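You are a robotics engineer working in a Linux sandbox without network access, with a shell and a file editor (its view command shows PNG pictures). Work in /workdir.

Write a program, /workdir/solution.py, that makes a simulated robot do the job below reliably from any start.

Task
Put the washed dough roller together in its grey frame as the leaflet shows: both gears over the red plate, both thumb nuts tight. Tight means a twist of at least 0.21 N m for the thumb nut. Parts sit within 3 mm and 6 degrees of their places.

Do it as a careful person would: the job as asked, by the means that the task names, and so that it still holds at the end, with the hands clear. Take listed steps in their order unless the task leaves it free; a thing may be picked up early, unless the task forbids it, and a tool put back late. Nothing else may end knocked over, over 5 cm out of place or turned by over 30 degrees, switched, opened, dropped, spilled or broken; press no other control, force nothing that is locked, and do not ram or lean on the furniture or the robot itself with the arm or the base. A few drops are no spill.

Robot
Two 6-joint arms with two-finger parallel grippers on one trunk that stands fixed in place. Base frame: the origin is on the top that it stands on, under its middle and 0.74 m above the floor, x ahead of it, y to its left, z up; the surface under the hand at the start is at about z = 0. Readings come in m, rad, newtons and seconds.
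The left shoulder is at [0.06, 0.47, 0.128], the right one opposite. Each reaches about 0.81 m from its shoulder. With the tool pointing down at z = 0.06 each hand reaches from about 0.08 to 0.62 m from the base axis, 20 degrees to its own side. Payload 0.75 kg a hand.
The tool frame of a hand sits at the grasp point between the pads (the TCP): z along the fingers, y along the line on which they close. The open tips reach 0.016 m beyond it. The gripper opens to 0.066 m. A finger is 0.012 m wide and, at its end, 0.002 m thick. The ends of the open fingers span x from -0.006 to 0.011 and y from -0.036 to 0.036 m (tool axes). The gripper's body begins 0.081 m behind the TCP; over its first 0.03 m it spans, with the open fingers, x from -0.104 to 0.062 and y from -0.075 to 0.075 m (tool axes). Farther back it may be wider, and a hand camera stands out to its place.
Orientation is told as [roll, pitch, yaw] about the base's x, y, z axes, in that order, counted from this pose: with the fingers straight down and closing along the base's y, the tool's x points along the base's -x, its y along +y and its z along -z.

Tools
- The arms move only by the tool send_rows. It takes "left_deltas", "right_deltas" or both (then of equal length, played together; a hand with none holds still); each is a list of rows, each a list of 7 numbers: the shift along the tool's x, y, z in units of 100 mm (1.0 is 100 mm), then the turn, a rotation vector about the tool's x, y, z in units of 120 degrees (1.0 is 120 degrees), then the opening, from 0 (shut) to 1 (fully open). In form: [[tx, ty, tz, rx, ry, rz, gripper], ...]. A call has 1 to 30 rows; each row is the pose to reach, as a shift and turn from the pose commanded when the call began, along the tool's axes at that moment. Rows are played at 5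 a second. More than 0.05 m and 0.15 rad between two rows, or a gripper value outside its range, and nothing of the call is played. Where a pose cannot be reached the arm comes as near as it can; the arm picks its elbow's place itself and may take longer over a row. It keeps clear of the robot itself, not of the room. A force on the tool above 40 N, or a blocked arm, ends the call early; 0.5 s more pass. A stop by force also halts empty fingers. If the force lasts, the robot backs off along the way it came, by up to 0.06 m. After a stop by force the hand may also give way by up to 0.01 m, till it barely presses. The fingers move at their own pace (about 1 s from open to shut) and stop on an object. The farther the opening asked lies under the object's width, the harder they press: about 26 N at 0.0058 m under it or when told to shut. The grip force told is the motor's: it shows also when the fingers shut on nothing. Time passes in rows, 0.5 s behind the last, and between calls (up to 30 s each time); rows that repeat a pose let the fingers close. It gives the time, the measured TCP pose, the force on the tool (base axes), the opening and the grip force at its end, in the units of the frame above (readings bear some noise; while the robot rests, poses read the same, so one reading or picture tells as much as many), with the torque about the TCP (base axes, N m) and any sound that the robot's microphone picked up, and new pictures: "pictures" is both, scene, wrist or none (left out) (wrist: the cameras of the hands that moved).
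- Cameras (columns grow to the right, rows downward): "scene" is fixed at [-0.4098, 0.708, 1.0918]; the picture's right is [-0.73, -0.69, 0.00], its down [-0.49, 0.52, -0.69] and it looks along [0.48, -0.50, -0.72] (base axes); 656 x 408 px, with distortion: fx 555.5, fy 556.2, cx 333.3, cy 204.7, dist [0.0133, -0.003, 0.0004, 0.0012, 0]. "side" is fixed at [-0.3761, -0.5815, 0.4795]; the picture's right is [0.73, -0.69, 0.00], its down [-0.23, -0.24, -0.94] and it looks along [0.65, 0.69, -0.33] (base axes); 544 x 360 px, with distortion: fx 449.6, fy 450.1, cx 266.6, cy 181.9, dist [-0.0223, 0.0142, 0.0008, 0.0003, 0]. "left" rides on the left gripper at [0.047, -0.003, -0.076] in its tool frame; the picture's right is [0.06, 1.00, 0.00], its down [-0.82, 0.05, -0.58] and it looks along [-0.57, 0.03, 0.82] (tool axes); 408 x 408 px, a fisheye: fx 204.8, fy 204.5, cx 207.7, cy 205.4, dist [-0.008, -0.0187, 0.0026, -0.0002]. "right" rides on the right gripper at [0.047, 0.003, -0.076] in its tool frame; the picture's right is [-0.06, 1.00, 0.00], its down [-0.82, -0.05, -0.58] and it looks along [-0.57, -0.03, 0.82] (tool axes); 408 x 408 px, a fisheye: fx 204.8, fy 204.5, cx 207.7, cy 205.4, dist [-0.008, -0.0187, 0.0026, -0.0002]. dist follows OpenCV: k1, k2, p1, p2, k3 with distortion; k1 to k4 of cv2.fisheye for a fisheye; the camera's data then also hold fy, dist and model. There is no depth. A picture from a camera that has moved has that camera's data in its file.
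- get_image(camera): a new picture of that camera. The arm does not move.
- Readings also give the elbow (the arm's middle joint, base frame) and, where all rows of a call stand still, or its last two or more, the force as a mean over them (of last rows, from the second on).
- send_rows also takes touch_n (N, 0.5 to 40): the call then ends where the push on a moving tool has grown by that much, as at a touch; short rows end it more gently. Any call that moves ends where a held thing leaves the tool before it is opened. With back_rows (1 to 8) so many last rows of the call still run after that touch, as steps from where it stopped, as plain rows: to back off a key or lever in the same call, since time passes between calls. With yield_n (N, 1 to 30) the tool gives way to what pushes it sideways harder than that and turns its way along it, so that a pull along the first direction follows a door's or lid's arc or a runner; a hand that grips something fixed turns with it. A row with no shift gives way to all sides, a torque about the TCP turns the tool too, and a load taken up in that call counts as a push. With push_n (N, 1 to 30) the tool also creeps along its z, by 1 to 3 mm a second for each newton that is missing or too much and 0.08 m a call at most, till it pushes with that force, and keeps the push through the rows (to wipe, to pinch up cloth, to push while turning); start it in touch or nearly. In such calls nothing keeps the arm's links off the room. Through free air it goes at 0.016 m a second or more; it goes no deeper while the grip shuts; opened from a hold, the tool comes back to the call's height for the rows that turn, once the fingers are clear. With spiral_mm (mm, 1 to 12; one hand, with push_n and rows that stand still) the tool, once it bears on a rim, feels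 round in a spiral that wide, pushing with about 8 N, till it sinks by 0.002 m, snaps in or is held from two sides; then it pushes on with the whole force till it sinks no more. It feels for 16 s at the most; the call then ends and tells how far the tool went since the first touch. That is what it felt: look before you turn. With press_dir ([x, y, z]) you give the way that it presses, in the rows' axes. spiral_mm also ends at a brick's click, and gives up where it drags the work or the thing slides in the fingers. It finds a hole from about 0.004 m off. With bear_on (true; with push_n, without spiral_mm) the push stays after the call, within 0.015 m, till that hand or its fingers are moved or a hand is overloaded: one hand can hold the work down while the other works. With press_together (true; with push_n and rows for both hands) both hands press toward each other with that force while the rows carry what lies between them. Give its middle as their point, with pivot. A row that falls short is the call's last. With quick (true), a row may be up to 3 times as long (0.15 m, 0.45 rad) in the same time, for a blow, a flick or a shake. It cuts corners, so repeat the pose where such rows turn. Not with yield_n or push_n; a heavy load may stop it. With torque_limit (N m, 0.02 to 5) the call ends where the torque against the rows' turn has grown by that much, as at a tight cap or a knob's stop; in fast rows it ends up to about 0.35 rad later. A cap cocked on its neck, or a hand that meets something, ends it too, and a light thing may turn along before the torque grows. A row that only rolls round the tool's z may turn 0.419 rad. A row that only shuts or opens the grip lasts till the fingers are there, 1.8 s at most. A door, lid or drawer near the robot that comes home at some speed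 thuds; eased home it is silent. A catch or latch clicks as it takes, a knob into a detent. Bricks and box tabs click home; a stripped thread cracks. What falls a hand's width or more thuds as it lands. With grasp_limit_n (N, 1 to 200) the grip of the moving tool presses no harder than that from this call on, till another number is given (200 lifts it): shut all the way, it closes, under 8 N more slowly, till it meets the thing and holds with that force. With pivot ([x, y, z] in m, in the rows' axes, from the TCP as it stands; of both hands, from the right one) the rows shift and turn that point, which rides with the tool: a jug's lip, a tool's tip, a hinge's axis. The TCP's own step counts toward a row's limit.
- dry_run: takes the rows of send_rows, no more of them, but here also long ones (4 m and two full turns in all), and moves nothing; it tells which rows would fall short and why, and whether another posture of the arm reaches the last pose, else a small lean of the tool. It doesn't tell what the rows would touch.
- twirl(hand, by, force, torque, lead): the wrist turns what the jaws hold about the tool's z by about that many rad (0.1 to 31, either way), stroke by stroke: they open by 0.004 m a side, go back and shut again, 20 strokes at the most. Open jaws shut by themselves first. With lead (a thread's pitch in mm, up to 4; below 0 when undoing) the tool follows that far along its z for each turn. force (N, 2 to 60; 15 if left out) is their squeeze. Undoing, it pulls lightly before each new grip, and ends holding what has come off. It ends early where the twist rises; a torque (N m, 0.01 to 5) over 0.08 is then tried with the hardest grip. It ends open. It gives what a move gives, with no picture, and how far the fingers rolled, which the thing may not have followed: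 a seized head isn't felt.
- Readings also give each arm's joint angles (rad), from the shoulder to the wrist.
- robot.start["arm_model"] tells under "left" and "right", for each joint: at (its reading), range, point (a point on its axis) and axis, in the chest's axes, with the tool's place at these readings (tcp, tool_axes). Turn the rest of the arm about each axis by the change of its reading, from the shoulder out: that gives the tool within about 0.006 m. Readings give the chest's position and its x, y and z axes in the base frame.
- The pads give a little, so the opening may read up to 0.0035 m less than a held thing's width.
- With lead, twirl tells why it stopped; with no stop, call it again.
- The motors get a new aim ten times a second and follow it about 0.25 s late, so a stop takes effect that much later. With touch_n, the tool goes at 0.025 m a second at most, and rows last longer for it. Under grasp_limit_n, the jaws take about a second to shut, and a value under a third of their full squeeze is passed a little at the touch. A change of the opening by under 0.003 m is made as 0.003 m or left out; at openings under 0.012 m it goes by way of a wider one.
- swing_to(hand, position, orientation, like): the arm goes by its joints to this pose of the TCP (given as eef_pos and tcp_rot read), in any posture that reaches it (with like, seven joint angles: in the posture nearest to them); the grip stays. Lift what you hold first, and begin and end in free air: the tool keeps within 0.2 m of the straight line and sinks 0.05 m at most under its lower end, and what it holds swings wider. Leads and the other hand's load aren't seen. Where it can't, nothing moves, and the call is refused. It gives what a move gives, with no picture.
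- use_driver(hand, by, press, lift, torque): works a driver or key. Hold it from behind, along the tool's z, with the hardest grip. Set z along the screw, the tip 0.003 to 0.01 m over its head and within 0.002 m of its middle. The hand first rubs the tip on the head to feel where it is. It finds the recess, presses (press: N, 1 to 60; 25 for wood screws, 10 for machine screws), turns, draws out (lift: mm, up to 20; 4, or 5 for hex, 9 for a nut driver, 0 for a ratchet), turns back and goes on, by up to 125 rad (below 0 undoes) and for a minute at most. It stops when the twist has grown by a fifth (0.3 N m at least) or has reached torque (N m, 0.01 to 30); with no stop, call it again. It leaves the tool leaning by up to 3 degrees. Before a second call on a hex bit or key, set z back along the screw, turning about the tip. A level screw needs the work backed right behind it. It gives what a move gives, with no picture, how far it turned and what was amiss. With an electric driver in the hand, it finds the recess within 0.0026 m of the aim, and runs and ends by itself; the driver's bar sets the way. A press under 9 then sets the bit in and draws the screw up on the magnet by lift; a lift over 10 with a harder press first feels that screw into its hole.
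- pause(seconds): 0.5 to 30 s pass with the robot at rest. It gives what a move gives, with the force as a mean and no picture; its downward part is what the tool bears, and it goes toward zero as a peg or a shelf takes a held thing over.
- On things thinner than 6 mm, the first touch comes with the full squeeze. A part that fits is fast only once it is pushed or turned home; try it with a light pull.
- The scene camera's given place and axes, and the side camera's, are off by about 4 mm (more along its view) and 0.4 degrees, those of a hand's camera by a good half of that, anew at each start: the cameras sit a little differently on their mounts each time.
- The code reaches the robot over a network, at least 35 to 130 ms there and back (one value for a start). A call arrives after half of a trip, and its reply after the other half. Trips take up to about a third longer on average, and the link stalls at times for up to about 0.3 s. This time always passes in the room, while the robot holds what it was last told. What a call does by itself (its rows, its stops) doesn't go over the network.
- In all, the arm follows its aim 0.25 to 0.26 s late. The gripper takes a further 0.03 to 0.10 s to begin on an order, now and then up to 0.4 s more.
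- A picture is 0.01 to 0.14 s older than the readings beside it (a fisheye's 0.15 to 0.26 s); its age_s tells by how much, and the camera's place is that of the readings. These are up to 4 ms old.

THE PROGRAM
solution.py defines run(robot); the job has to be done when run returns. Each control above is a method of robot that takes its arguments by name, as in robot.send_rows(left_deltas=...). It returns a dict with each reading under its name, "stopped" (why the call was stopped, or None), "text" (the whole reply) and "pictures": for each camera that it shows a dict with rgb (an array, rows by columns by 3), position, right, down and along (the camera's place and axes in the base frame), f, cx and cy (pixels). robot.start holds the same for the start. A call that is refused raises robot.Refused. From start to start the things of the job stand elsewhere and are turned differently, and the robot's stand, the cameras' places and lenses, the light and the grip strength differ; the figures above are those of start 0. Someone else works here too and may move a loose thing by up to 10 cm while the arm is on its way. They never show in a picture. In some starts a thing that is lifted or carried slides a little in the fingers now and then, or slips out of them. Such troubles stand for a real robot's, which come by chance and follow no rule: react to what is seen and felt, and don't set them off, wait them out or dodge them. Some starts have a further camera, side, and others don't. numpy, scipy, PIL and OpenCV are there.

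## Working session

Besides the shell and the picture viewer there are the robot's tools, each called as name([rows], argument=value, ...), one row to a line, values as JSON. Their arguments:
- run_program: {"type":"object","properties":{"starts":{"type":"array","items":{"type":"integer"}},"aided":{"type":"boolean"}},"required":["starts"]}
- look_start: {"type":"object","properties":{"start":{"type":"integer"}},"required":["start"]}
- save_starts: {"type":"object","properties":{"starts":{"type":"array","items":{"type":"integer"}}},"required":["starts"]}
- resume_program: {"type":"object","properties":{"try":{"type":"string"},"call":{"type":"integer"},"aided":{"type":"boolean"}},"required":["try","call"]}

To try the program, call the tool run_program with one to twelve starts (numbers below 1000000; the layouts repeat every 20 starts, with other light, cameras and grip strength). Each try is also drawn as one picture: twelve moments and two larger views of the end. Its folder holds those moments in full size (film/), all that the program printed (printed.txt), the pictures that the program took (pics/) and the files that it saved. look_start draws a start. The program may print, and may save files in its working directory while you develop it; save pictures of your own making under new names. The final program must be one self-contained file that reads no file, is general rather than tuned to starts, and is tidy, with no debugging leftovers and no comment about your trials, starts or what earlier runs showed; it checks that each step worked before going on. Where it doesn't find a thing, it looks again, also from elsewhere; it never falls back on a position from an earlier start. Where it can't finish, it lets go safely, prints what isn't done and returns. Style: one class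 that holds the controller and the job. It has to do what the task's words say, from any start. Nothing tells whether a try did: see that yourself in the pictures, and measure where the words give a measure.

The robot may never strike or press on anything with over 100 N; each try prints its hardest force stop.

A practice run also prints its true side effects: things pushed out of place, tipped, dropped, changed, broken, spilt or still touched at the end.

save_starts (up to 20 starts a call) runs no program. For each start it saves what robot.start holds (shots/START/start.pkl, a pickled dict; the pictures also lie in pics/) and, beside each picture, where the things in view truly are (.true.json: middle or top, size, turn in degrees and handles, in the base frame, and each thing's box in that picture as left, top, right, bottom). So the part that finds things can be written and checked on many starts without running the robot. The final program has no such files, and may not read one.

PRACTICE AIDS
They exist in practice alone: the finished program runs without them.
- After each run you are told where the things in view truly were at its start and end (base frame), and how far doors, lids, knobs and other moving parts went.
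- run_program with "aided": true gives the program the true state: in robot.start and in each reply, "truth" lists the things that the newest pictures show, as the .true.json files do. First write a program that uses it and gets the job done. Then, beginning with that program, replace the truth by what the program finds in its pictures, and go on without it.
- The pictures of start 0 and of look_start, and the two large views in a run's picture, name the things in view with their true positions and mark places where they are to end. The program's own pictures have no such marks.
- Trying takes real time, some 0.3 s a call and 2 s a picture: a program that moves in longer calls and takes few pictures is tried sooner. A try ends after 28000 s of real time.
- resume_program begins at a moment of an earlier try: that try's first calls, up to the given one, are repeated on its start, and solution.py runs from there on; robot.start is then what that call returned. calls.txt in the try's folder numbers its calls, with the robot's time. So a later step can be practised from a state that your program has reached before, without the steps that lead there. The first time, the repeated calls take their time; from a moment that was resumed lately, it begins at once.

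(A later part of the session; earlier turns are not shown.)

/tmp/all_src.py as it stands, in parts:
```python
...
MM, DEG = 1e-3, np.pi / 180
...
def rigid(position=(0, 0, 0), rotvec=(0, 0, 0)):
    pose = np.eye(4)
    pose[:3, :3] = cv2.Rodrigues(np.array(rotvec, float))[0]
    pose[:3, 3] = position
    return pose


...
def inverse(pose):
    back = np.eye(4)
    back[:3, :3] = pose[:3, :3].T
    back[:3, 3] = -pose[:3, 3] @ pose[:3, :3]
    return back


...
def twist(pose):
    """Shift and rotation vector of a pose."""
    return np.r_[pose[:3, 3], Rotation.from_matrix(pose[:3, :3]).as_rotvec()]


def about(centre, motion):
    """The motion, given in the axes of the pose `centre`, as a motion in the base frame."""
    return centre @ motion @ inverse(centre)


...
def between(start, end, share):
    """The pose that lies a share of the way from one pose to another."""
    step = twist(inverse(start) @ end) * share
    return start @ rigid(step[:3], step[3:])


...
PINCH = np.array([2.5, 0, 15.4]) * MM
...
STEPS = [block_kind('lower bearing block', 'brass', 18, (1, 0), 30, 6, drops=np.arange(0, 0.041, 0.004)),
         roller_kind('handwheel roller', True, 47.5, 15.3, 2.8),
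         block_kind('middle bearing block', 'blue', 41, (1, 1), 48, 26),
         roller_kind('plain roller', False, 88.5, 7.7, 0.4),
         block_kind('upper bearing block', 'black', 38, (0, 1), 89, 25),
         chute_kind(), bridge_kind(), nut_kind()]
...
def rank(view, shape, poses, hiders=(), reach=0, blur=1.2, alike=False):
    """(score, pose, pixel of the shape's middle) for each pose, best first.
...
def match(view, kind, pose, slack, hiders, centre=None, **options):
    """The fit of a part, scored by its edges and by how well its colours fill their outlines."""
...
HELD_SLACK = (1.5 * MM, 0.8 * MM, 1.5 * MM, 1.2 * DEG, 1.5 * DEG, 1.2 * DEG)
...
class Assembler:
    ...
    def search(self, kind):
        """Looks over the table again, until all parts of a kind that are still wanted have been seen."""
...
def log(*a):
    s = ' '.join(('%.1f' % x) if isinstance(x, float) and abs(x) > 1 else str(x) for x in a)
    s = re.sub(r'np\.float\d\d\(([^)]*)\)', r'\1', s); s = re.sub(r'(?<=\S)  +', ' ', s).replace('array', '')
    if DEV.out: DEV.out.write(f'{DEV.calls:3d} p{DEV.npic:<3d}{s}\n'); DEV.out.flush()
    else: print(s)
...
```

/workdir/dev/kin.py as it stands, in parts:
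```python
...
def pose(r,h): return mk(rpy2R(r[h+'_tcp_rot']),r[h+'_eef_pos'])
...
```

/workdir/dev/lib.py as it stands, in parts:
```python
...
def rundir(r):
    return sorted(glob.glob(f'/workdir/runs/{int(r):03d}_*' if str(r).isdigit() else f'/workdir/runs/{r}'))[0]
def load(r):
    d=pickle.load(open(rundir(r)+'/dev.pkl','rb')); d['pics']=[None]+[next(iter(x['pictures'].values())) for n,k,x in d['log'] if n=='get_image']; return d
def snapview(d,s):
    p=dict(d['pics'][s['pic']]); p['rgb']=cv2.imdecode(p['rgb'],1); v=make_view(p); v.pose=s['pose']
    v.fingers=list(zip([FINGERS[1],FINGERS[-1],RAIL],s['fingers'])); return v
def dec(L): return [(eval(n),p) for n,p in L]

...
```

```bash
cd /workdir && cat dev/devtail.py dev/lib.py dev/show.py dev/sum.py dev/ed.py dev/t23.py
```

```text
# ================================================================ DEV ONLY
import pickle, time, traceback, re, os, sys, ctypes, glob
np.set_printoptions(suppress=True, precision=1, linewidth=200, sign=' ')
for _l in glob.glob(os.path.dirname(np.__file__) + '/../*.libs/*openblas*'):
    for _n in ('scipy_openblas_set_num_threads64_', 'scipy_openblas_set_num_threads', 'openblas_set_num_threads64_', 'openblas_set_num_threads'):
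        try: getattr(ctypes.CDLL(_l), _n)(1)
        except Exception: pass
DEV = Bunch(calls=0, notes=[], snaps=[], out=None, pic=None, t0=time.process_time(), truth=None, log=[], npic=0, clock=0)
_SHAPES = {id(FRAME): 'FRAME', id(LEAFLET): 'LEAFLET', id(LEAFLET_STAND): 'LEAFLET_STAND', id(REST): 'REST'}
for _i, _k in enumerate(STEPS):
    _SHAPES[id(_k.body)] = f'STEPS[{_i}].body'; _SHAPES[id(_k.shape)] = f'STEPS[{_i}].shape'
def log(*a):
    s = ' '.join(('%.1f' % x) if isinstance(x, float) and abs(x) > 1 else str(x) for x in a)
    s = re.sub(r'np\.float\d\d\(([^)]*)\)', r'\1', s); s = re.sub(r'(?<=\S)  +', ' ', s).replace('array', '')
    if DEV.out: DEV.out.write(f'{DEV.calls:3d} p{DEV.npic:<3d}{s}\n'); DEV.out.flush()
    else: print(s)
def notes(text): return ' | '.join(l for l in text.split('\n') if not re.match(r'(clock|left_|right_|chest|stops so far|(left|right) joints allow)', l))[:600]
def note(tag, **k): DEV.notes.append(dict(k, tag=tag, call=DEV.calls))
def snap(tag, view, things, hiders=()):
    enc = lambda L: [(_SHAPES[id(s)], p) for s, p in L]
    DEV.snaps.append(dict(tag=tag, call=DEV.calls, pic=DEV.npic, pose=view.pose, fingers=[p for s, p in view.fingers], things=enc(things), hiders=enc(hiders)))
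def _ids():
    d = {}
    for i, k in enumerate(STEPS):
        d[id(k)] = f'STEPS[{i}]'
        for j, s in enumerate(k.seats): d[id(s)] = f'STEPS[{i}].seats[{j}]'
    return d
def checkpoint(job, tag, extra):
    if not DEV.out: return
    ids = _ids()
    with open(f'state_{DEV.calls}_{tag}.pkl', 'wb') as f:
        p = pickle.Pickler(f); p.persistent_id = lambda o: ids.get(id(o))
        p.dump(({k: v for k, v in vars(job).items() if k != 'robot'}, tag, extra))
    log('CHECKPOINT', tag, 'cpu %.0f clock %.0f' % (time.process_time() - DEV.t0, DEV.clock))
def restore(path, robot=None):
    with open(path, 'rb') as f:
        u = pickle.Unpickler(f); u.persistent_load = lambda s: eval(s); state, tag, extra = u.load()
    job = Assembler.__new__(Assembler); vars(job).update(state); job.robot = robot
    return job, tag, extra
def report_survey(job):
    log('frame', twist(job.frame) * 1e3, 'rms', np.sqrt((job.cal_residual ** 2).mean(1)))
    for a in job.arms: log('errors', a.name, a.errors * 1e3)
    for p in sorted(job.loose, key=lambda p: p.kind.name):
        m = apply(p.pose, p.kind.shape.centre); e = ''
        T = [t for t in DEV.truth.values() if t['name'] == p.kind.name]
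        if T: e = min((m - t['centre'] for t in T), key=norm) / MM
        log('  loose', p.kind.name, m / MM, round(p.score, 2), round(p.span, 2), e)
class Proxy:
    def __init__(s, r): s.r = r; s.start = r.start; s.Refused = r.Refused; DEV.truth = {}; s.keep('start', {}, r.start)
    def keep(s, name, k, r):
        for t in r.get('truth') or []: DEV.truth[t['name'], tuple(np.round(t['centre'], 2))] = t
        DEV.clock = r.get('clock', DEV.clock)
        pics = {c: dict(p, rgb=cv2.imencode('.png', np.asarray(p['rgb']))[1]) for c, p in (r.get('pictures') or {}).items()}
        if name == 'get_image': DEV.npic += 1
        DEV.log.append((name, k, dict(r, pictures=pics)))
        n = notes(r.get('text', ''))
        if n and name not in ('get_image', 'start') and not r.get('stopped') and DEV.out: log('   >', name, n)
    def __getattr__(s, name):
        def call(**k):
            DEV.calls += 1
            r = getattr(s.r, name)(**k); s.keep(name, k, r); return r
        return call
RESUME = None
def run(robot):
    DEV.out = open('log.txt', 'w'); robot = Proxy(robot)
    try:
        if RESUME:
            job, tag, extra = restore(RESUME, robot); DEV.calls = int(os.path.basename(RESUME).split('_')[1]); job.take_reading(robot.start)
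            if os.path.exists('/workdir/dev/hook.py') and HOOK:
                exec(open('/workdir/dev/hook.py').read(), globals()); hook(job, tag, extra); return
            if tag != 'plan': job.set_in(extra.pick.arm, extra)
        else: job = Assembler(robot)
        job.run()
    except Exception:
        log(traceback.format_exc()); print(traceback.format_exc()[-400:])
    finally:
        pickle.dump(dict(log=DEV.log, notes=DEV.notes, snaps=DEV.snaps), open('dev.pkl', 'wb'))
        print('calls', DEV.calls, 'pics', DEV.npic, 'cpu %.0f' % (time.process_time() - DEV.t0))
HOOK = False
"""dev access to the final-style sources"""
import sys,glob,os,pickle,json,time
_src=''.join(open(f).read() for f in sorted(glob.glob('/workdir/src/[a-z]_*.py')))
_src+=open('/workdir/dev/devtail.py').read()
open('/tmp/all_src.py','w').write(_src)
exec(compile(_src,'/tmp/all_src.py','exec'))
np.set_printoptions(suppress=True,precision=2,linewidth=170)
def shot(n): return pickle.load(open(f'/workdir/shots/{n}/start.pkl','rb'))
def truth(n): return json.load(open(f'/workdir/shots/{n}/all.json'))
def overlay(view,things=(),scale=2,gamma=.7,hiders=(),pts=(),label=None,box_=None):
    im=(255*(np.clip(view.rgb,0,255)/255)**gamma).astype(np.uint8)
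    im=cv2.resize(im,None,fx=scale,fy=scale,interpolation=cv2.INTER_CUBIC)
    cols=[(255,0,0),(0,255,255),(255,0,255),(0,255,0),(255,255,0),(0,0,255)]
    P=[apply(p,s.points[visible_edges(view,s,p,[h for h in hiders if h[1] is not p],700)[0]]) for s,p in things]+list(pts)
    for i,X_ in enumerate(P):
        if len(X_):
            for u in (project(view,X_)+.5)*scale-.5:
                if abs(u).max()<9999: cv2.circle(im,(int(u[0]*8),int(u[1]*8)),max(1,int(scale*2.5)),cols[i%6],-1,cv2.LINE_AA,3)
    if box_ is not None:
        x0,y0,x1,y1=[int(v*scale) for v in box_]; im=np.ascontiguousarray(im[y0:y1,x0:x1])
    if label is not None: cv2.putText(im,str(label),(4,16),0,.55,(0,0,0),3); cv2.putText(im,str(label),(4,16),0,.55,(255,255,0),1)
    return im
def sheet(ims,fn='/workdir/v/a.png',cols=3,scale=1):
    h=max(i.shape[0] for i in ims); w=max(i.shape[1] for i in ims)
    o=[np.pad(i,((0,h-i.shape[0]),(0,w-i.shape[1]),(0,0))) for i in ims]
    while len(o)%cols: o.append(o[0]*0)
    im=np.vstack([np.hstack(o[i:i+cols]) for i in range(0,len(o),cols)])
    if scale!=1: im=cv2.resize(im,None,fx=scale,fy=scale,interpolation=cv2.INTER_AREA)
    cv2.imwrite(fn,im[:,:,::-1])

def rundir(r):
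    return sorted(glob.glob(f'/workdir/runs/{int(r):03d}_*' if str(r).isdigit() else f'/workdir/runs/{r}'))[0]
def load(r):
    d=pickle.load(open(rundir(r)+'/dev.pkl','rb')); d['pics']=[None]+[next(iter(x['pictures'].values())) for n,k,x in d['log'] if n=='get_image']; return d
def snapview(d,s):
    p=dict(d['pics'][s['pic']]); p['rgb']=cv2.imdecode(p['rgb'],1); v=make_view(p); v.pose=s['pose']
    v.fingers=list(zip([FINGERS[1],FINGERS[-1],RAIL],s['fingers'])); return v
def dec(L): return [(eval(n),p) for n,p in L]

def unpack_reply(r):
    return dict(r,pictures={c:dict(p,rgb=cv2.imdecode(p['rgb'],1)) for c,p in r['pictures'].items()})
class Tape:
    """gives recorded pictures"""
    def __init__(s,d): s.start=unpack_reply(d['log'][0][2]); s.next=None
    def get_image(s,camera): return unpack_reply(s.next)
def replay_view(job,d,pic):
    """the view number pic as look() would give it"""
    n=0
    for name,k,r in d['log']:
        if name=='get_image':
            n+=1
            if n==pic:
                arm=[a for a in job.arms if a.name==k['camera']][0]; job.robot=Tape(d); job.robot.next=r
                return arm,job.look(arm)
        elif 'left_eef_pos' in r: job.take_reading(r)
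"""show.py run pics(e.g. 3,5-9) [scale] [cols] [raw] [x0,y0,x1,y1]"""
from lib import *
d=load(sys.argv[1]); want=[]
for t in sys.argv[2].split(','):
    a=t.split('-'); want+=list(range(int(a[0]),int(a[-1])+1))
sc=float(sys.argv[3]) if len(sys.argv)>3 else 1.1; ims=[]
raw=len(sys.argv)>5 and sys.argv[5]=='raw'; bx=eval(sys.argv[6]) if len(sys.argv)>6 else None
for n in want:
    S=[s for s in d['snaps'] if s['pic']==n]
    if S:
        s=S[-1]; ims.append(overlay(snapview(d,s),[] if raw else dec(s['things']),sc,hiders=dec(s['hiders']),label=f"p{n} c{s['call']} {s['tag']}",box_=bx))
    elif n<len(d['pics']):
        p=dict(d['pics'][n]); p['rgb']=cv2.imdecode(p['rgb'],1); ims.append(overlay(make_view(p),[],sc,label=f'p{n}',box_=bx))
sheet(ims,cols=int(sys.argv[4]) if len(sys.argv)>4 else 4)
"""short summary of the logs of a run: only the unusual lines"""
import sys,glob,re
import numpy as np
for f in sorted(glob.glob(f'/workdir/runs/{sys.argv[1]}*/log.txt')):
    out=[];last=None;started=False
    for l in open(f):
        l=l.rstrip(); b=l[8:].strip(); keep=False
        nums=[float(x) for x in re.findall(r'-?\d+\.\d*(?:e-?\d+)?',b)]
        if b.startswith('PLAN'): started=True; last=' '.join(b.split()[1:3]); keep='room' in b
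        elif re.match(r'SLIP|STOP|NO PLAN|>|Traceback|\w+Error|GIVE|!',b): keep=True
        elif b.startswith('screwed'): keep=nums[0]<.29 or abs(nums[2])>2
        elif b.startswith('check'): keep=nums[2]<.4 or max(map(abs,nums[4:7]))>2.5
        elif b.startswith('unlist'): keep=started
        elif b.startswith('close look'): keep=max(map(abs,nums[1:3]))>7
        elif b.startswith('held'): keep=nums[0]<.6 or max(map(abs,nums[3:6]))>3.5 or max(map(abs,nums[6:9]))>4
        elif b.startswith('entered'): keep=-nums[2]>nums[6]-5 and 'roller' not in last or -nums[2]>4 and 'roller' in last
        elif b.startswith('seated') and 'lower' not in last and 'nut' not in last: keep=abs(nums[2])>(3.5 if 'roller' in last else 2)
        elif b.startswith('frame 0'): keep=nums[0]<.6
        if keep and not (out and out[-1][10:50]==l[10:50]) and 'joint 6 at' not in l: out.append(re.sub(r'(\d\.\d\d)\d+',r'\1',l)[:150]+('' if b.startswith('PLAN') else f' <{last}>'))
    print(f.split('/')[-2]); print('\n'.join(out[:int(sys.argv[2]) if len(sys.argv)>2 else 14]))
def sub(fn,a,b,n=1):
    fn='/workdir/src/'+fn
    s=open(fn).read(); assert s.count(a)>=1,(fn,a); open(fn,'w').write(s.replace(a,b,n))
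from lib import *
d=load('015_start41'); ims=[]
for pic in (54,55):
    s=[s for s in d['snaps'] if s['pic']==pic and s['tag']=='held'][0]; v=snapview(d,s); (sh,pose),=dec(s['things'])
    for th in ([],[(sh,pose)]): ims.append(overlay(v,th,4,gamma=.45,box_=(150,100,260,240)))
sheet(ims,cols=4)
k=STEPS[4]; s0=[s for s in d['snaps'] if s['pic']==54 and s['tag']=='held'][0]
def tool(s): return between(s['fingers'][0],s['fingers'][1],.5)
held=inverse(tool(s0))@dec(s0['things'])[0][1]; pinch=tool(s)@rigid(PINCH); p0=tool(s)@held
out=[]
for x in range(-8,9,4):
  for z in range(-4,17,4):
    for t in range(-40,41,10):
        f=match(v,k,about(pinch,rigid([x*MM,0,z*MM],Y*t*DEG))@p0,HELD_SLACK,[],pinch,spreads=(4,3,2,1.5,1.2,1,.8,.8))
        out.append((round(f.quality,2),round(f.filled,2),round(f.score,2),twist(inverse(pinch)@f.pose@inverse(p0)@pinch)/([MM]*3+[DEG]*3)))
for o in sorted(out,key=lambda o:-o[0])[:12]: print(*o)
```

```bash
cd /workdir && ls runs | tail -30 | tr '\n' ' '; python - <<'E'
import glob,re
import numpy as np
Q={}
for f in sorted(glob.glob('runs/01[345]*/log.txt')):
    last=None
    for l in open(f):
        b=l[8:].strip()
        if b.startswith('PLAN'): last=' '.join(b.split()[1:3])
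        if b.startswith('held'):
            n=[float(x) for x in re.findall(r'-?\d+\.\d*(?:e-?\d+)?',b)]
            Q.setdefault(last,[]).append(n[0])
            if max(map(abs,n[3:6]))>3.5 or max(map(abs,n[6:9]))>5 or n[0]<.58: print(f.split('/')[1],l[:9],last,n)
for k,v in Q.items(): print(k,len(v),np.percentile(v,[0,5,25,50,100]))
E
```

```text
011_start5 011_start6 011_start7 012_start2 013_start0 013_start17 013_start2 013_start5 014_start20 014_start22 014_start28 014_start29 014_start31 014_start32 014_start33 014_start34 014_start36 014_start38 015_start36 015_start41 015_start43 015_start44 015_start45 015_start46 015_start47 015_start50 015_start55 015_start57 015_start59 015_start76 013_start17 270 p61   dough chute [0.81, 0.98, 0.64, 0.4, -0.2, 3.0, 0.5, 8.0, -0.5, 3.0]
013_start5 126 p34   handwheel roller [0.7, 0.45, 0.94, 0.2, 0.0, 3.8, 0.3, 1.7, -0.2, 39.0]
014_start20 281 p58   dough chute [0.8, 0.98, 0.62, 1.2, 0.1, 3.2, 0.8, 14.5, 0.7, 2.8]
014_start20 326 p65   bridge bar [0.77, 0.32, 0.75, -0.6, 0.2, 3.8, 0.2, -0.7, 0.2, 27.6]
014_start34 356 p70   dough chute [0.85, 0.99, 0.62, -1.0, 0.0, 5.1, -0.8, 1.7, 0.5, 2.9]
014_start34 571 p84   thumb nut [0.83, 0.92, 0.89, -3.8, 0.6, 3.9, -0.0, -12.3, -0.1, 28.7]
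014_start34 582 p87   thumb nut [0.78, 0.91, 0.79, 3.0, -0.2, -4.6, -0.1, -1.8, -0.0, 27.0]
014_start36  50 p20   lower bearing [0.79, 0.92, 0.9, -1.7, 0.4, 4.0, -2.0, -0.9, -0.1, 22.4]
014_start36 326 p66   dough chute [0.76, 0.98, 0.7, -1.1, 0.0, 0.8, 1.5, -25.2, -0.3, 3.0]
014_start36 402 p72   dough chute [0.69, 0.96, 0.71, -0.2, 0.6, -4.9, 0.3, 0.8, -2.9, 3.6]
014_start38  69 p24   lower bearing [0.76, 0.93, 0.89, -4.3, 0.2, 11.4, -0.5, -2.5, 0.7, 22.4]
015_start41 200 p46   plain roller [0.72, 0.81, 0.96, -0.9, -0.0, 5.0, 0.3, 0.1, 0.4, 39.1]
015_start41 256 p55   upper bearing [0.61, 0.96, 0.79, -0.4, -0.1, 7.9, -1.0, -20.0, -0.0, 21.7]
015_start43  95 p29   handwheel roller [0.73, 0.55, 0.95, 0.6, 0.2, 4.3, -0.6, 3.3, 0.1, 39.4]
015_start43 313 p68   dough chute [0.76, 0.99, 0.63, 1.7, -0.2, 2.0, 1.3, 5.4, 0.2, 2.7]
015_start43 336 p72   dough chute [0.75, 0.99, 0.59, 2.7, -0.0, 6.3, 0.0, 1.8, 0.0, 2.7]
015_start46  95 p29   handwheel roller [0.71, 0.53, 0.95, 0.5, 0.1, 4.5, -0.5, 3.3, -0.0, 39.1]
lower bearing 112 [0.67 0.7  0.73 0.75 0.82]
handwheel roller 81 [0.66 0.68 0.7  0.72 0.77]
middle bearing 110 [0.63  0.64  0.71  0.735 0.79 ]
plain roller 72 [0.67 0.69 0.72 0.73 0.76]
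upper bearing 111 [0.61 0.74 0.77 0.79 0.85]
dough chute 102 [0.69   0.7405 0.79   0.81   0.85  ]
bridge bar 44 [0.75 0.78 0.8  0.82 0.85]
thumb nut 106 [0.71 0.74 0.76 0.78 0.83]
```

```bash
cd /workdir && for s in 47 57 59 34; do echo == $s; grep -A22 -E "PLAN (handwheel|plain) roller" runs/015_start$s/log.txt | grep -E "PLAN|entered|pressed|seated|check|settle" | cut -c1-110 | awk '/PLAN/{print substr($0,1,40);next} /entered/{f=1} f{print} /check/{f=0}' | head -24; done
```

```text
== 47
 90 p26 PLAN handwheel roller left from 
108 p30   entered [-0. -0.1 -1.7 0.1 -0. 0. ] entry 6.0
109 p30   pressed -3.0 [ 0.1 -1. -1.6 0.5 0.3 0. ]
110 p30   pressed 3.0 [-0.4 1.3 -1.9 0.4 0.3 0. ]
111 p30   pressed -4.5 [ 0.5 -1. -1.5 0.8 0.6 0.3]
112 p30   pressed -3.2 [ 0.8 -1.3 -2.9 0.7 0.3 0.3]
113 p30   pressed 3.2 [-0.3 1.4 -1.8 0.3 0.1 0.3]
126 p30   settle 12 [ 0.8 -1. 2. -0.4 -0.1 0. ]
126 p30   seated [ 0.5 -0.9 -2.3 -0.1 -0.1 0.3]
131 p31   check handwheel roller 0.64 0.0 0.51 0.6 [-0.9 -2.2 1.4 -0.2 2.1 2.2]
239 p47 PLAN plain roller left from [ 41
255 p51   entered [ 0.2 1.6 -3.4 0.2 0.1 0.2] entry 6.0
256 p51   pressed -3.0 [ 0.3 -2.2 -1.4 0.8 0.3 0.3]
257 p51   pressed -3.2 [ 0.5 -2.2 -1.4 0.7 0.4 0.3]
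258 p51   pressed 3.2 [-0.6 0.5 0.3 -0. -0.1 0.1]
262 p51   settle 3 [ 0.8 0.1 0.4 -0.1 -0.9 0.3]
262 p51   seated [ 0.2 -0.3 -1.7 -0.1 -1. 0.4]
268 p52   check plain roller 0.74 0.21 0.74 0.94 [ 0.5 -0.3 -0.1 -0.1 0.7 0.2]
268 p52 PLAN upper bearing block left fr
== 57
 86 p26 PLAN handwheel roller left from 
110 p30   entered [-0.4 0.3 -3. 0.4 -0. -0.2] entry 6.0
111 p30   pressed -3.0 [-0.4 -0.5 -2.7 0.8 0.2 0.2]
112 p30   pressed 3.0 [-0.8 3.6 -3. 0.6 0.1 0.2]
113 p30   pressed -4.5 [-0.4 -2.8 -1.4 0.5 0.1 0.3]
114 p30   pressed -3.2 [ 0.3 -2.1 -3. 0.4 0.2 -0.1]
115 p30   pressed 3.2 [-0.5 3.6 -3.4 0.5 -0.1 0.1]
119 p30   settle 3 [ 0.7 0.1 -0.8 -0.9 0.4 -0.4]
119 p30   seated [ 0.2 0.5 -6.7 -0.4 0.3 -0.3]
124 p31   check handwheel roller 0.69 0.0 0.55 0.62 [ 0.5 1.8 2.2 -0.2 -3. -0.8]
209 p43 PLAN plain roller left from [ 23
226 p47   entered [-0.4 0.9 -2.6 0.4 0.1 -0.2] entry 6.0
227 p47   pressed -3.0 [-0.1 -0.2 -2.5 0.8 0.4 -0.1]
228 p47   pressed 3.0 [-0.5 2.3 -2.6 0.5 0.1 0. ]
229 p47   pressed -4.5 [ 0.4 -2.5 -0.8 0.7 0.3 0.1]
230 p47   pressed -3.2 [ 0.5 -2.5 -0.8 0.8 0.3 0.2]
231 p47   pressed 3.2 [-0.3 -0.2 1.2 -0. -0. 0.1]
235 p47   settle 3 [ 0.5 -0.3 0.5 -0.3 -0.1 -0.1]
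235 p47   seated [ 0.2 -0.9 -0.8 -0.3 -0.1 -0.1]
241 p48   check plain roller 0.71 0.32 0.71 0.84 [ 0.2 0.2 1.8 0.1 -0.3 0.2]
241 p48 PLAN upper bearing block right f
== 59
 82 p26 PLAN handwheel roller left from 
107 p30   entered [ 0.1 3. -4.5 0.9 0.1 -0.1] entry 6.0
108 p30   pressed -3.0 [-0. 1.2 -4.2 1. 0.4 0.1]
109 p30   pressed 3.0 [ 0.1 2.3 -3.8 0.3 0.1 0.1]
110 p30   pressed -4.5 [-0. -0.5 -3.4 0.9 0.4 0.1]
111 p30   pressed 4.5 [-0.1 3.1 -3.8 0.2 -0. 0.2]
112 p30   pressed -3.2 [-0.1 -0.3 -3.5 0.7 0.2 0.1]
113 p30   pressed 3.2 [-0.1 1.8 -3.6 0.6 0.4 0.1]
114 p30   settle 0 [ 0.5 0.2 2.2 -0.3 -0.2 -0.1]
114 p30   seated [ 0.5 0.6 -3.9 0.3 0.1 0. ]
119 p31   check handwheel roller 0.72 0.0 0.57 0.61 [ 1.3 2. 2.2 -0.4 -2.3 -0.3]
232 p48 PLAN plain roller left from [ 28
251 p52   entered [ 0.1 0.3 0.7 0. 0. -0. ] entry 6.0
252 p52   pressed -3.2 [-0. -0.1 0.3 0.5 0.2 -0.1]
253 p52   pressed 3.2 [-0. 0.4 0.7 -0.3 0. 0.1]
256 p52   settle 2 [-0.3 0.1 0.3 -0.3 0.1 0.1]
256 p52   seated [-0.3 0.2 -1.6 -0.6 0.1 0.1]
262 p53   check plain roller 0.72 0.38 0.72 0.84 [ 0.1 -0.6 2.1 0.1 -0.9 0.3]
264 p54 PLAN upper bearing block right f
== 34grep: runs/015_start34/log.txt: No such file or directory
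```

```bash
cd /workdir/dev && cat t21.py; python t21.py 015_start59 105 116 left; python t21.py 015_start59 250 257 left; python t21.py 015_start57 109 121 left
```

```text
from lib import *
d=load(sys.argv[1]); a,b=int(sys.argv[2]),int(sys.argv[3]); n=sys.argv[4]
for i in range(a,b+1):
    name,k,r=d['log'][i]
    if n+'_eef_pos' in r:
        print(i,name,len(k.get(n+'_deltas',[])),np.array(r[n+'_eef_pos'])*1e3,np.round(r[n+'_joint angles'],3).tolist(),'F',np.array(r[n+'_ft_force']),'T',np.array(r[n+'_torque']),round(r[n+'_gripper_width']*1e3,1),notes(r['text'])[:150])
105 send_rows 2 [ 318.9    6.7   61. ] [1.025, 0.574, 0.0, 1.302, 0.108, 1.11, 2.559] F [  7.4 -12.6  -9.4] T [-0.21 -0.1   0.06] 39.1 
106 send_rows 2 [ 318.9    6.8   61.1] [1.025, 0.574, 0.0, 1.302, 0.108, 1.11, 2.559] F [  8.1 -12.6 -10.2] T [-0.21 -0.13  0.04] 39.1 
107 send_rows 4 [ 319.3    3.1   59.4] [1.025, 0.578, 0.0, 1.304, 0.119, 1.089, 2.555] F [ 1.2 -0.2  7.1] T [ 0.09  0.12  0.  ] 39.1 
108 send_rows 9 [ 319.4    4.9   59.1] [1.023, 0.571, 0.0, 1.318, 0.117, 1.08, 2.552] F [  8.7 -17.6  -2.2] T [ 0.14  0.08 -0.02] 39.1 
109 send_rows 4 [ 319.3    3.8   58.5] [1.025, 0.583, 0.0, 1.297, 0.115, 1.101, 2.555] F [-9.4 18.4  2.2] T [-0.42 -0.08  0.02] 39.1 
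110 send_rows 9 [ 319.4    6.6   58.3] [1.021, 0.567, 0.0, 1.326, 0.117, 1.075, 2.548] F [ 10.2 -18.3  -1.6] T [ 0.41  0.09  0.02] 39.1 
111 send_rows 7 [ 319.4    2.9   58.5] [1.026, 0.588, 0.0, 1.288, 0.113, 1.107, 2.557] F [-9.5 18.5  1.8] T [-0.34 -0.09 -0.01] 39.1 
112 send_rows 9 [ 319.5    6.4   58.3] [1.023, 0.571, 0.0, 1.321, 0.117, 1.082, 2.55] F [ 10.7 -18.4  -2.2] T [ 0.37  0.17  0.  ] 39.1 
113 send_rows 6 [ 319.4    4.3   58.4] [1.025, 0.578, 0.0, 1.307, 0.113, 1.087, 2.555] F [-9.9 17.5  1.9] T [-0.33 -0.08 -0.04] 39.1 
114 send_rows 2 [ 318.9    5.5   58.6] [1.025, 0.576, 0.0, 1.307, 0.112, 1.096, 2.557] F [  8.8 -13.3  -8. ] T [-0.32 -0.09  0.06] 39.1 
115 send_rows 2 [ 319.1    5.    58.4] [1.025, 0.576, 0.0, 1.311, 0.113, 1.089, 2.557] F [ 4.4 -6.8  0.8] T [-0.02 -0.19 -0.03] 39.1 
116 send_rows 3 [ 319.1    4.9   58.4] [1.025, 0.576, 0.0, 1.311, 0.113, 1.089, 2.557] F [ 2.9 -5.1 -1.5] T [-0.1  -0.15 -0.04] 55.2 
250 send_rows 2 [ 319.3   14.6  104.9] [1.021, 0.517, 0.0, 1.248, 0.091, 1.229, 2.576] F [ 10.6 -15.5  -6.3] T [ 0.27  0.06 -0.02] 39.1 
251 send_rows 5 [ 319.2   13.9   95.9] [1.019, 0.522, 0.0, 1.271, 0.099, 1.196, 2.569] F [ 0.7 -2.4  4.6] T [ 0.06  0.06 -0.01] 39.1 
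252 send_rows 6 [ 319.3   14.4   96.4] [1.018, 0.513, 0.0, 1.283, 0.101, 1.183, 2.567] F [  9.2 -18.1  -3.2] T [ 0.   -0.16  0.06] 39.1 
253 send_rows 6 [ 319.3   13.8   95.9] [1.019, 0.525, 0.0, 1.264, 0.096, 1.204, 2.571] F [-11.8  21.1  -1.4] T [-0.43 -0.09 -0.02] 39.1 
254 send_rows 2 [ 318.3   14.    98.3] [1.023, 0.525, 0.0, 1.255, 0.094, 1.22, 2.573] F [  1.2  -2.3 -11.4] T [-0.24 -0.11  0.  ] 39.1 
255 send_rows 2 [ 318.2   14.1   98.3] [1.023, 0.525, 0.0, 1.253, 0.094, 1.222, 2.573] F [ 4.  -6.4 -9.7] T [-0.24 -0.11  0.04] 39.1 
256 send_rows 2 [ 319.6   14.    98.1] [1.021, 0.525, 0.0, 1.255, 0.093, 1.216, 2.573] F [ 1.4 -3.9 -4.4] T [ 0.1   0.03  0.01] 39.1 
257 send_rows 2 [ 319.9   14.    97.6] [1.021, 0.527, 0.0, 1.257, 0.091, 1.215, 2.573] F [ 0.6  0.4 -4.4] T [-0.24 -0.07  0.01] 39.1 
109 send_rows 2 [272.3 -39.1  58.4] [1.162, 0.667, 0.0, 1.141, 0.042, 1.194, 2.66] F [  2.8  -6.  -11. ] T [-0.21 -0.2  -0.03] 39.1 
110 send_rows 5 [272.8 -40.3  54.1] [1.161, 0.67, 0.0, 1.154, 0.044, 1.171, 2.658] F [-6.  14.   3.6] T [ 0.29  0.16  0.03] 39.1 
111 send_rows 6 [272.7 -39.5  53.8] [1.161, 0.661, 0.0, 1.169, 0.045, 1.155, 2.649] F [  8.7 -21.6  -1.5] T [ 0.45  0.08 -0.04] 39.1 
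112 send_rows 6 [273.1 -43.6  54.1] [1.162, 0.679, 0.0, 1.136, 0.045, 1.176, 2.653] F [-8.2 22.5 -0.8] T [-0.41 -0.05 -0.02] 39.1 
113 send_rows 11 [272.7 -37.2  52.5] [1.159, 0.658, 0.0, 1.178, 0.045, 1.155, 2.648] F [  8.4 -21.2  -3.3] T [ 0.52  0.1   0.05] 39.1 
114 send_rows 3 [272.1 -38.   54.1] [1.162, 0.658, 0.0, 1.173, 0.04, 1.161, 2.658] F [-2.   6.7 -9.3] T [-0.27 -0.1  -0.03] 39.1 
115 send_rows 8 [272.8 -43.6  54.5] [1.162, 0.681, 0.0, 1.133, 0.047, 1.18, 2.655] F [-8.3 22.3 -1. ] T [-0.41 -0.08 -0.06] 39.1 
116 send_rows 2 [272.1 -41.4  54.8] [1.162, 0.674, 0.0, 1.143, 0.045, 1.18, 2.656] F [  9.1 -23.4  -5.1] T [ 0.37  0.06 -0.03] 39.1 
117 send_rows 2 [272.2 -39.5  54.8] [1.164, 0.674, 0.0, 1.141, 0.038, 1.189, 2.658] F [ -0.4   2.8 -11.3] T [-0.27 -0.07 -0.02] 39.1 
118 send_rows 2 [272.4 -41.   57.3] [1.164, 0.674, 0.0, 1.134, 0.038, 1.192, 2.658] F [ -1.2   2.  -10.9] T [-0.1   0.   -0.03] 39.1 
119 send_rows 2 [272.3 -40.6  57.7] [1.166, 0.674, 0.0, 1.133, 0.031, 1.196, 2.67] F [-4.7 13.  -8.9] T [-0.27 -0.08 -0.01] 39.1 
120 send_rows 2 [271.8 -40.3  57.4] [1.168, 0.674, 0.0, 1.134, 0.03, 1.197, 2.67] F [-5.3 12.4 -7.9] T [-0.23 -0.08  0.  ] 39.1 
121 send_rows 3 [271.7 -40.7  57.4] [1.168, 0.674, 0.0, 1.134, 0.031, 1.194, 2.67] F [ 2.9 -5.7 -0.5] T [ 0.38  0.08 -0.03] 55.3 
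```

```bash
cd /workdir && python - <<'E'
import glob,re
for f in sorted(glob.glob('runs/01[45]*/log.txt')):
    last='';row=[]
    for l in open(f):
        b=l[8:].strip()
        n=[float(x) for x in re.findall(r'-?\d+\.\d*(?:e-?\d+)?',b)]
        if b.startswith('PLAN'): last=' '.join(b.split()[1:4]);row=[]
        if 'roller' in last:
            if b.startswith('entered'): row.append(f'E({n[1]},{-n[2]})')
            if b.startswith('pressed'): row.append(f'{n[0]:g}:({n[2]},{-n[3]})')
            if b.startswith('seated'): row.append(f'S({n[1]},{-n[2]})')
            if b.startswith('check') and row: print(f.split('/')[1][2:].replace('start',''),last[0],last.split()[2][0],' '.join(row),'C',n[4],n[6],n[8]); row=[]
E
```

```text
4_20 h l E(1.3,0.3) -2.5:(-0.2,0.2) 2.5:(2.1,0.4) S(0.8,0.7) C -0.7 -1.1 -0.1
4_20 p l E(1.0,2.8) -3:(-1.8,1.8) 3:(0.1,-0.5) -2.5:(-1.4,-0.5) 2.5:(0.2,-0.4) S(-1.0,-0.1) C 1.0 -0.0 0.8
4_22 h l E(0.4,1.7) -3:(-0.8,0.9) -2.5:(-0.6,0.8) 2.5:(1.5,0.7) S(-0.1,1.5) C -1.0 -1.2 -0.2
4_22 p l E(0.8,3.1) -3:(-2.0,1.8) 3:(0.1,-0.5) -2.5:(-1.5,-0.1) 2.5:(0.3,-0.3) S(-0.9,0.4) C 0.6 -0.3 0.7
4_28 h l E(0.2,0.3) -2.5:(-1.1,0.2) 2.5:(1.6,0.1) S(0.2,0.5) C -0.4 -0.9 -0.4
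4_28 p l E(0.5,-0.3) -2.5:(-0.8,-0.5) 2.5:(1.7,-0.6) S(0.2,0.6) C -0.4 0.0 1.0
4_29 h l E(-0.6,0.8) -2.5:(-1.2,0.4) 2.5:(1.1,0.7) S(0.1,1.8) C -0.1 -0.1 -0.7
4_29 p l E(1.4,2.5) -3:(-0.9,0.6) -2.5:(-1.0,0.8) 2.5:(1.5,0.2) S(0.1,1.6) C -0.3 0.3 1.1
4_31 h l E(1.0,0.8) -2.5:(-0.5,0.6) 2.5:(1.8,0.7) S(0.2,1.1) C -0.8 -1.2 0.0
4_31 p l E(-0.1,3.4) -3:(-0.6,3.4) 3:(2.1,0.2) -2.5:(-0.4,0.3) 2.5:(2.1,0.4) S(0.8,1.5) C 0.4 -0.2 0.8
4_32 h l E(0.3,0.4) -2.5:(0.5,0.2) 2.5:(1.3,0.0) S(0.6,1.5) C -0.5 -0.8 -0.6
4_32 p l E(0.7,-0.4) -2.5:(-1.0,-0.5) 2.5:(1.6,-0.4) S(0.2,0.1) C 0.6 0.0 1.0
4_33 h l E(1.1,0.1) -2.5:(-1.0,0.2) 2.5:(1.5,0.1) S(0.3,0.8) C -0.5 -1.1 0.2
4_33 p l E(0.4,-0.0) -2.5:(-0.8,0.4) 2.5:(1.3,0.1) S(-0.4,0.6) C -0.4 -0.6 0.7
4_34 h l E(0.2,0.1) -2.5:(-0.3,-0.0) 2.5:(1.3,0.0) S(-0.2,0.1) C -1.0 -1.1 -0.5
4_34 p l E(0.9,2.2) -3:(-1.2,0.1) -2.5:(-1.2,0.0) 2.5:(1.1,0.3) S(0.4,0.3) C 0.1 -0.1 0.9
4_36 h l E(1.4,0.3) -2.5:(0.3,0.2) 2.5:(1.5,0.5) S(1.1,0.6) C 0.4 -1.4 0.5
4_36 p l E(0.0,-0.4) -2.5:(-1.1,-0.4) 2.5:(1.2,-0.1) S(-0.3,0.5) C 0.6 -0.0 1.0
4_38 h l E(-0.2,0.2) -2.5:(-0.1,0.2) 2.5:(1.3,0.1) S(0.5,0.9) C -0.1 -1.0 -0.4
4_38 p l E(0.7,0.2) -2.5:(-0.3,0.5) 2.5:(1.4,0.3) S(0.4,0.3) C -0.4 1.3 -0.2
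5_36 h l E(-0.2,-0.5) -3.2:(-1.0,-0.6) 3.2:(1.2,-0.7) S(0.1,-0.5) C -0.5 -1.1 -0.3
5_36 p l E(0.6,0.1) -3.2:(-1.3,-0.1) 3.2:(1.1,0.0) S(0.1,0.4) C 0.4 -0.1 0.9
5_41 h r E(-0.6,2.2) -3:(-2.8,2.7) 3:(1.4,1.9) -4.5:(-0.9,-0.4) -3.2:(-0.9,-0.3) 3.2:(1.5,0.4) S(-0.0,4.7) C -2.0 1.6 0.4
5_41 p l E(-0.9,-0.2) -3.2:(-2.3,-0.2) 3.2:(0.0,0.1) S(-0.7,4.2) C -0.6 -0.3 0.1
5_43 h l E(0.1,-0.5) -3.2:(-0.9,-0.7) 3.2:(1.4,-0.3) S(0.3,0.1) C -0.9 -1.4 0.2
5_43 p l E(1.2,3.3) -3:(-1.0,1.8) 3:(1.5,-0.3) -3.2:(-1.1,0.1) 3.2:(1.5,0.0) S(-0.0,3.3) C -0.6 0.4 0.4
5_44 h l E(0.6,0.3) -3.2:(-1.1,0.3) 3.2:(0.9,0.7) S(0.3,3.3) C 0.1 -1.0 -0.5
5_44 p l E(0.3,3.3) -3:(-1.9,1.6) 3:(-0.1,-0.1) -3.2:(-2.6,-0.2) 3.2:(0.1,0.1) S(-0.8,2.2) C 0.2 0.2 1.0
5_45 h r E(-0.2,4.2) -3:(-1.6,0.4) -3.2:(-1.6,0.4) 3.2:(0.7,0.6) S(-0.4,3.9) C -1.5 2.2 0.8
5_45 p l E(-0.0,-0.2) -3.2:(-2.3,-0.1) 3.2:(0.4,-0.3) S(-0.7,2.2) C -0.4 1.4 -0.5
5_46 h l E(0.0,0.3) -3.2:(-0.9,-0.1) 3.2:(1.2,0.1) S(-0.2,1.9) C -0.9 -1.0 -0.1
5_46 p l E(0.9,4.0) -3:(-0.8,1.6) 3:(1.4,0.6) -3.2:(-0.7,0.8) 3.2:(1.6,0.5) S(0.5,4.0) C -0.3 -0.0 1.0
5_47 h l E(-0.1,1.7) -3:(-1.0,1.6) 3:(1.3,1.9) -4.5:(-1.0,1.5) -3.2:(-1.3,2.9) 3.2:(1.4,1.8) S(-0.9,2.3) C -0.9 1.4 2.1
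5_47 p l E(1.6,3.4) -3:(-2.2,1.4) -3.2:(-2.2,1.4) 3.2:(0.5,-0.3) S(-0.3,1.7) C 0.5 -0.1 0.7
5_55 h l E(-0.2,0.1) -3.2:(-1.4,-0.0) 3.2:(1.4,0.6) S(-0.2,0.7) C -0.4 1.6 1.4
5_55 p l E(-0.1,0.2) -3.2:(-0.9,-0.6) 3.2:(1.4,-0.1) S(-0.7,2.7) C -0.5 -0.5 0.7
5_57 h l E(0.3,3.0) -3:(-0.5,2.7) 3:(3.6,3.0) -4.5:(-2.8,1.4) -3.2:(-2.1,3.0) 3.2:(3.6,3.4) S(0.5,6.7) C 0.5 2.2 -3.0
5_57 h l -3:(-1.8,3.6) 3:(0.4,-0.1) -3.2:(-1.7,-0.1) 3.2:(0.5,0.2) S(-0.9,1.2) C -0.5 -0.8 -0.0
5_57 p l E(0.9,2.6) -3:(-0.2,2.5) 3:(2.3,2.6) -4.5:(-2.5,0.8) -3.2:(-2.5,0.8) 3.2:(-0.2,-1.2) S(-0.9,0.8) C 0.2 1.8 -0.3
5_59 h l E(3.0,4.5) -3:(1.2,4.2) 3:(2.3,3.8) -4.5:(-0.5,3.4) 4.5:(3.1,3.8) -3.2:(-0.3,3.5) 3.2:(1.8,3.6) S(0.6,3.9) C 1.3 2.2 -2.3
5_59 h l -3:(-0.2,3.9) 3:(1.6,3.0) -4.5:(-2.3,1.1) -3.2:(-2.3,0.9) 3.2:(0.1,-1.1) S(-1.8,-0.7) C -1.7 -1.0 0.2
5_59 p l E(0.3,-0.7) -3.2:(-0.1,-0.3) 3.2:(0.4,-0.7) S(0.2,1.6) C 0.1 2.1 -0.9
5_76 h l E(0.5,-0.6) -3.2:(-1.2,-0.6) 3.2:(1.0,-0.5) S(0.0,-0.7) C -0.8 -1.4 -0.1
5_76 p l E(0.6,2.9) -3:(-1.8,1.3) -3.2:(-1.4,0.7) 3.2:(0.8,-0.8) S(0.1,0.6) C 0.2 -0.2 0.8
```

```bash
cd /workdir/dev && cat > t24.py <<'E'
from lib import *
cases=[('015_start41',55),('014_start38',24),('014_start36',66),('014_start34',84),('014_start20',58),('015_start43',72),('015_start41',46),('014_start36',20),('014_start34',70)]
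def tool(s): return between(s['fingers'][0],s['fingers'][1],.5)
for run,pic in cases:
    d=load(run); s=[s for s in d['snaps'] if s['pic']==pic and s['tag']=='held'][0]; v=snapview(d,s); (sh,pose),=dec(s['things'])
    k=[k for k in STEPS if k.shape is sh][0]
    l=[l for l in open(rundir(run)+'/log.txt') if re.search(rf'p{pic} +held',l)][0]; n=np.array([float(x) for x in re.findall(r'-?\d+\.\d*(?:e-?\d+)?',l[9:])])[3:9]
    pinch=tool(s)@rigid(PINCH); p0=inverse(about(pinch,rigid(n[:3]*MM,n[3:]*DEG)))@pose
    slides=[about(pinch, rigid([x * MM, 0, z * MM], Y * tilt * DEG)) @ p0 for x in range(-9, 10, 3) for z in range(-3, 16, 3) for tilt in range(-36, 37, 6)]
    f0=match(v,k,p0,HELD_SLACK,[],pinch,spreads=(3,2.5,2,1.5,1.2,1,.8,.8))
    print(run,pic,k.name,'old',n,'unslid q',round(f0.quality,2),'gravity',-pinch[2,:3])
    for blur,al in ((2.5,True),(1.5,True),(2.5,False)):
        t=time.time(); R=rank(v,k.shape,slides,[],blur=blur,alike=al); t1=time.time()-t
        out=[match(v,k,g,HELD_SLACK,[],pinch,spreads=(4,3,2,1.5,1.2,1,.8,.8)) for _,g,_ in R[:60]]
        q=np.array([o.quality for o in out]); b=out[q.argmax()]
        print('  ',blur,al,'%.1fs %.1fs'%(t1,time.time()-t),'best',round(q.max(),2),'first within .02:',np.flatnonzero(q>q.max()-.02)[:4],twist(inverse(pinch)@b.pose@inverse(p0)@pinch)/([MM]*3+[DEG]*3))
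E
python t24.py; ls ../runs/015_start59/state* ../runs/015_start57/state* ../runs/015_start47/state* ../runs/015_start50/state* | xargs -n1 basename | tr '\n' ' '
```

```text
015_start41 55 upper bearing block old [ -0.4  -0.1   7.9  -1.  -20.   -0. ] unslid q 0.57 gravity [-0.   -0.02  1.  ]
   2.5 True 0.1s 0.9s best 0.74 first within .02: [ 0  1  2  5] [ 0.44 -0.06 10.89 -0.68  0.79  0.35]
   1.5 True 0.1s 0.9s best 0.74 first within .02: [ 0  1  3  5] [ 0.44 -0.06 10.89 -0.68  0.79  0.35]
   2.5 False 0.5s 1.3s best 0.74 first within .02: [ 0  1  4  5] [ 0.44 -0.06 10.89 -0.68  0.79  0.35]
014_start38 24 lower bearing block old [-4.3  0.2 11.4 -0.5 -2.5  0.7] unslid q 0.61 gravity [ 0.6   0.01  0.8 ]
   2.5 True 0.1s 0.7s best 0.77 first within .02: [ 0  2  3  4] [-4.95  0.22 12.51 -0.46 -3.12  0.81]
   1.5 True 0.1s 0.8s best 0.77 first within .02: [ 0  2  3  4] [-4.95  0.22 12.51 -0.46 -3.12  0.81]
   2.5 False 0.5s 1.2s best 0.77 first within .02: [  7   8   9  12] [-4.95  0.22 12.51 -0.46 -3.12  0.81]
014_start36 66 dough chute old [ -1.1   0.    0.8   1.5 -25.2  -0.3] unslid q 0.59 gravity [ 0.34  0.01  0.94]
   2.5 True 0.1s 1.2s best 0.76 first within .02: [ 0  1  2  3] [ -1.28  -0.02   1.65   2.12 -24.91  -0.32]
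   1.5 True 0.1s 1.1s best 0.76 first within .02: [ 0  1  2  3] [ -1.12   0.01   0.94   1.62 -24.98  -0.32]
   2.5 False 0.4s 1.5s best 0.76 first within .02: [ 0  1  2  3] [ -1.28  -0.02   1.65   2.12 -24.91  -0.32]
014_start34 84 thumb nut old [ -3.8   0.6   3.9  -0.  -12.3  -0.1] unslid q 0.76 gravity [-0.11 -0.01  0.99]
   2.5 True 0.1s 0.5s best 0.83 first within .02: [  0   5   8  10] [ -3.91   0.59   3.92   0.03 -13.03  -0.08]
   1.5 True 0.1s 0.5s best 0.83 first within .02: [ 0  3  5  6] [ -3.91   0.59   3.92   0.03 -13.03  -0.08]
   2.5 False 0.4s 0.8s best 0.83 first within .02: [  0   5   6  10] [ -3.91   0.59   3.92   0.03 -13.03  -0.08]
014_start20 58 dough chute old [  1.2   0.1   3.2   0.8  14.5   0.7] unslid q 0.71 gravity [-0.32  0.01  0.95]
   2.5 True 0.1s 1.0s best 0.81 first within .02: [ 0  4  5  6] [  1.4    0.01   2.43   1.17  14.11   0.84]
   1.5 True 0.1s 1.0s best 0.81 first within .02: [ 0  2  3  6] [  1.4    0.01   2.43   1.17  14.11   0.84]
   2.5 False 0.4s 1.3s best 0.81 first within .02: [ 0  1  3  4] [  1.4    0.01   2.43   1.17  14.11   0.84]
015_start43 72 dough chute old [ 2.7 -0.   6.3  0.   1.8  0. ] unslid q 0.57 gravity [ 0.49 -0.    0.87]
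   2.5 True 0.1s 1.1s best 0.75 first within .02: [ 0  1  2  3] [ 2.68 -0.    6.35  0.04  1.78  0.01]
   1.5 True 0.1s 1.0s best 0.75 first within .02: [ 0  1  2  3] [ 2.68 -0.    6.35  0.04  1.78  0.01]
   2.5 False 0.4s 1.4s best 0.75 first within .02: [ 0  1  2  3] [ 2.68 -0.    6.35  0.04  1.78  0.01]
015_start41 46 plain roller old [-0.9 -0.   5.   0.3  0.1  0.4] unslid q 0.72 gravity [-0.16  0.42  0.89]
   2.5 True 0.1s 1.6s best 0.72 first within .02: [ 0  1  2  3] [-0.92  0.01  5.03  0.26  0.09  0.39]
   1.5 True 0.1s 1.6s best 0.72 first within .02: [ 0  1  2  4] [-0.92  0.01  5.03  0.26  0.09  0.39]
   2.5 False 0.8s 2.5s best 0.72 first within .02: [ 0  1  2  3] [-0.92  0.01  5.03  0.26  0.09  0.39]
014_start36 20 lower bearing block old [-1.7  0.4  4.  -2.  -0.9 -0.1] unslid q 0.79 gravity [ 0.15  0.04  0.99]
   2.5 True 0.1s 1.0s best 0.79 first within .02: [ 0  1  2  3] [-1.85  0.38  4.14 -1.89 -1.41 -0.11]
   1.5 True 0.1s 0.9s best 0.79 first within .02: [ 0  1  2  3] [-1.85  0.38  4.14 -1.89 -1.41 -0.11]
   2.5 False 0.5s 1.4s best 0.79 first within .02: [ 0  1  2  3] [-1.85  0.38  4.14 -1.89 -1.41 -0.11]
014_start34 70 dough chute old [-1.   0.   5.1 -0.8  1.7  0.5] unslid q 0.85 gravity [-0.33 -0.    0.94]
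   2.5 True 0.1s 1.0s best 0.85 first within .02: [ 0  1  2  3] [-1.23 -0.02  5.47 -0.65  2.55  0.6 ]
   1.5 True 0.1s 1.0s best 0.85 first within .02: [ 0  1  2  3] [-1.23 -0.02  5.47 -0.65  2.55  0.6 ]
   2.5 False 0.4s 1.3s best 0.85 first within .02: [ 0  1  2  3] [-1.23 -0.02  5.47 -0.65  2.55  0.6 ]
state_101_set_in.pkl state_133_plan.pkl state_145_set_in.pkl state_161_plan.pkl state_180_plan.pkl state_194_set_in.pkl state_239_plan.pkl state_250_set_in.pkl state_268_plan.pkl state_281_set_in.pkl state_293_plan.pkl state_296_plan.pkl state_317_set_in.pkl state_329_plan.pkl state_340_set_in.pkl state_349_plan.pkl state_361_set_in.pkl state_378_plan.pkl state_394_set_in.pkl state_406_plan.pkl state_40_plan.pkl state_418_set_in.pkl state_52_set_in.pkl state_549_plan.pkl state_562_set_in.pkl state_64_plan.pkl state_81_set_in.pkl state_90_plan.pkl state_114_plan.pkl state_40_plan.pkl state_53_set_in.pkl state_63_plan.pkl state_74_set_in.pkl state_85_plan.pkl state_97_set_in.pkl state_161_plan.pkl state_173_set_in.pkl state_185_plan.pkl state_198_set_in.pkl state_209_plan.pkl state_221_set_in.pkl state_241_plan.pkl state_253_set_in.pkl state_293_plan.pkl state_296_plan.pkl state_307_set_in.pkl state_319_plan.pkl state_334_set_in.pkl state_343_plan.pkl state_356_set_in.pkl state_367_plan.pkl state_380_set_in.pkl state_391_plan.pkl state_401_set_in.pkl state_40_plan.pkl state_539_plan.pkl state_53_set_in.pkl state_552_set_in.pkl state_63_plan.pkl state_76_set_in.pkl state_86_plan.pkl state_97_set_in.pkl state_160_plan.pkl state_173_set_in.pkl state_183_plan.pkl state_205_plan.pkl state_218_set_in.pkl state_232_plan.pkl state_243_set_in.pkl state_264_plan.pkl state_277_set_in.pkl state_293_plan.pkl state_310_plan.pkl state_323_set_in.pkl state_333_plan.pkl state_346_set_in.pkl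 state_356_plan.pkl state_371_set_in.pkl state_386_plan.pkl state_400_set_in.pkl state_40_plan.pkl state_412_plan.pkl state_424_set_in.pkl state_51_set_in.pkl state_567_plan.pkl state_580_set_in.pkl state_62_plan.pkl state_73_set_in.pkl state_82_plan.pkl state_94_set_in.pkl 
```

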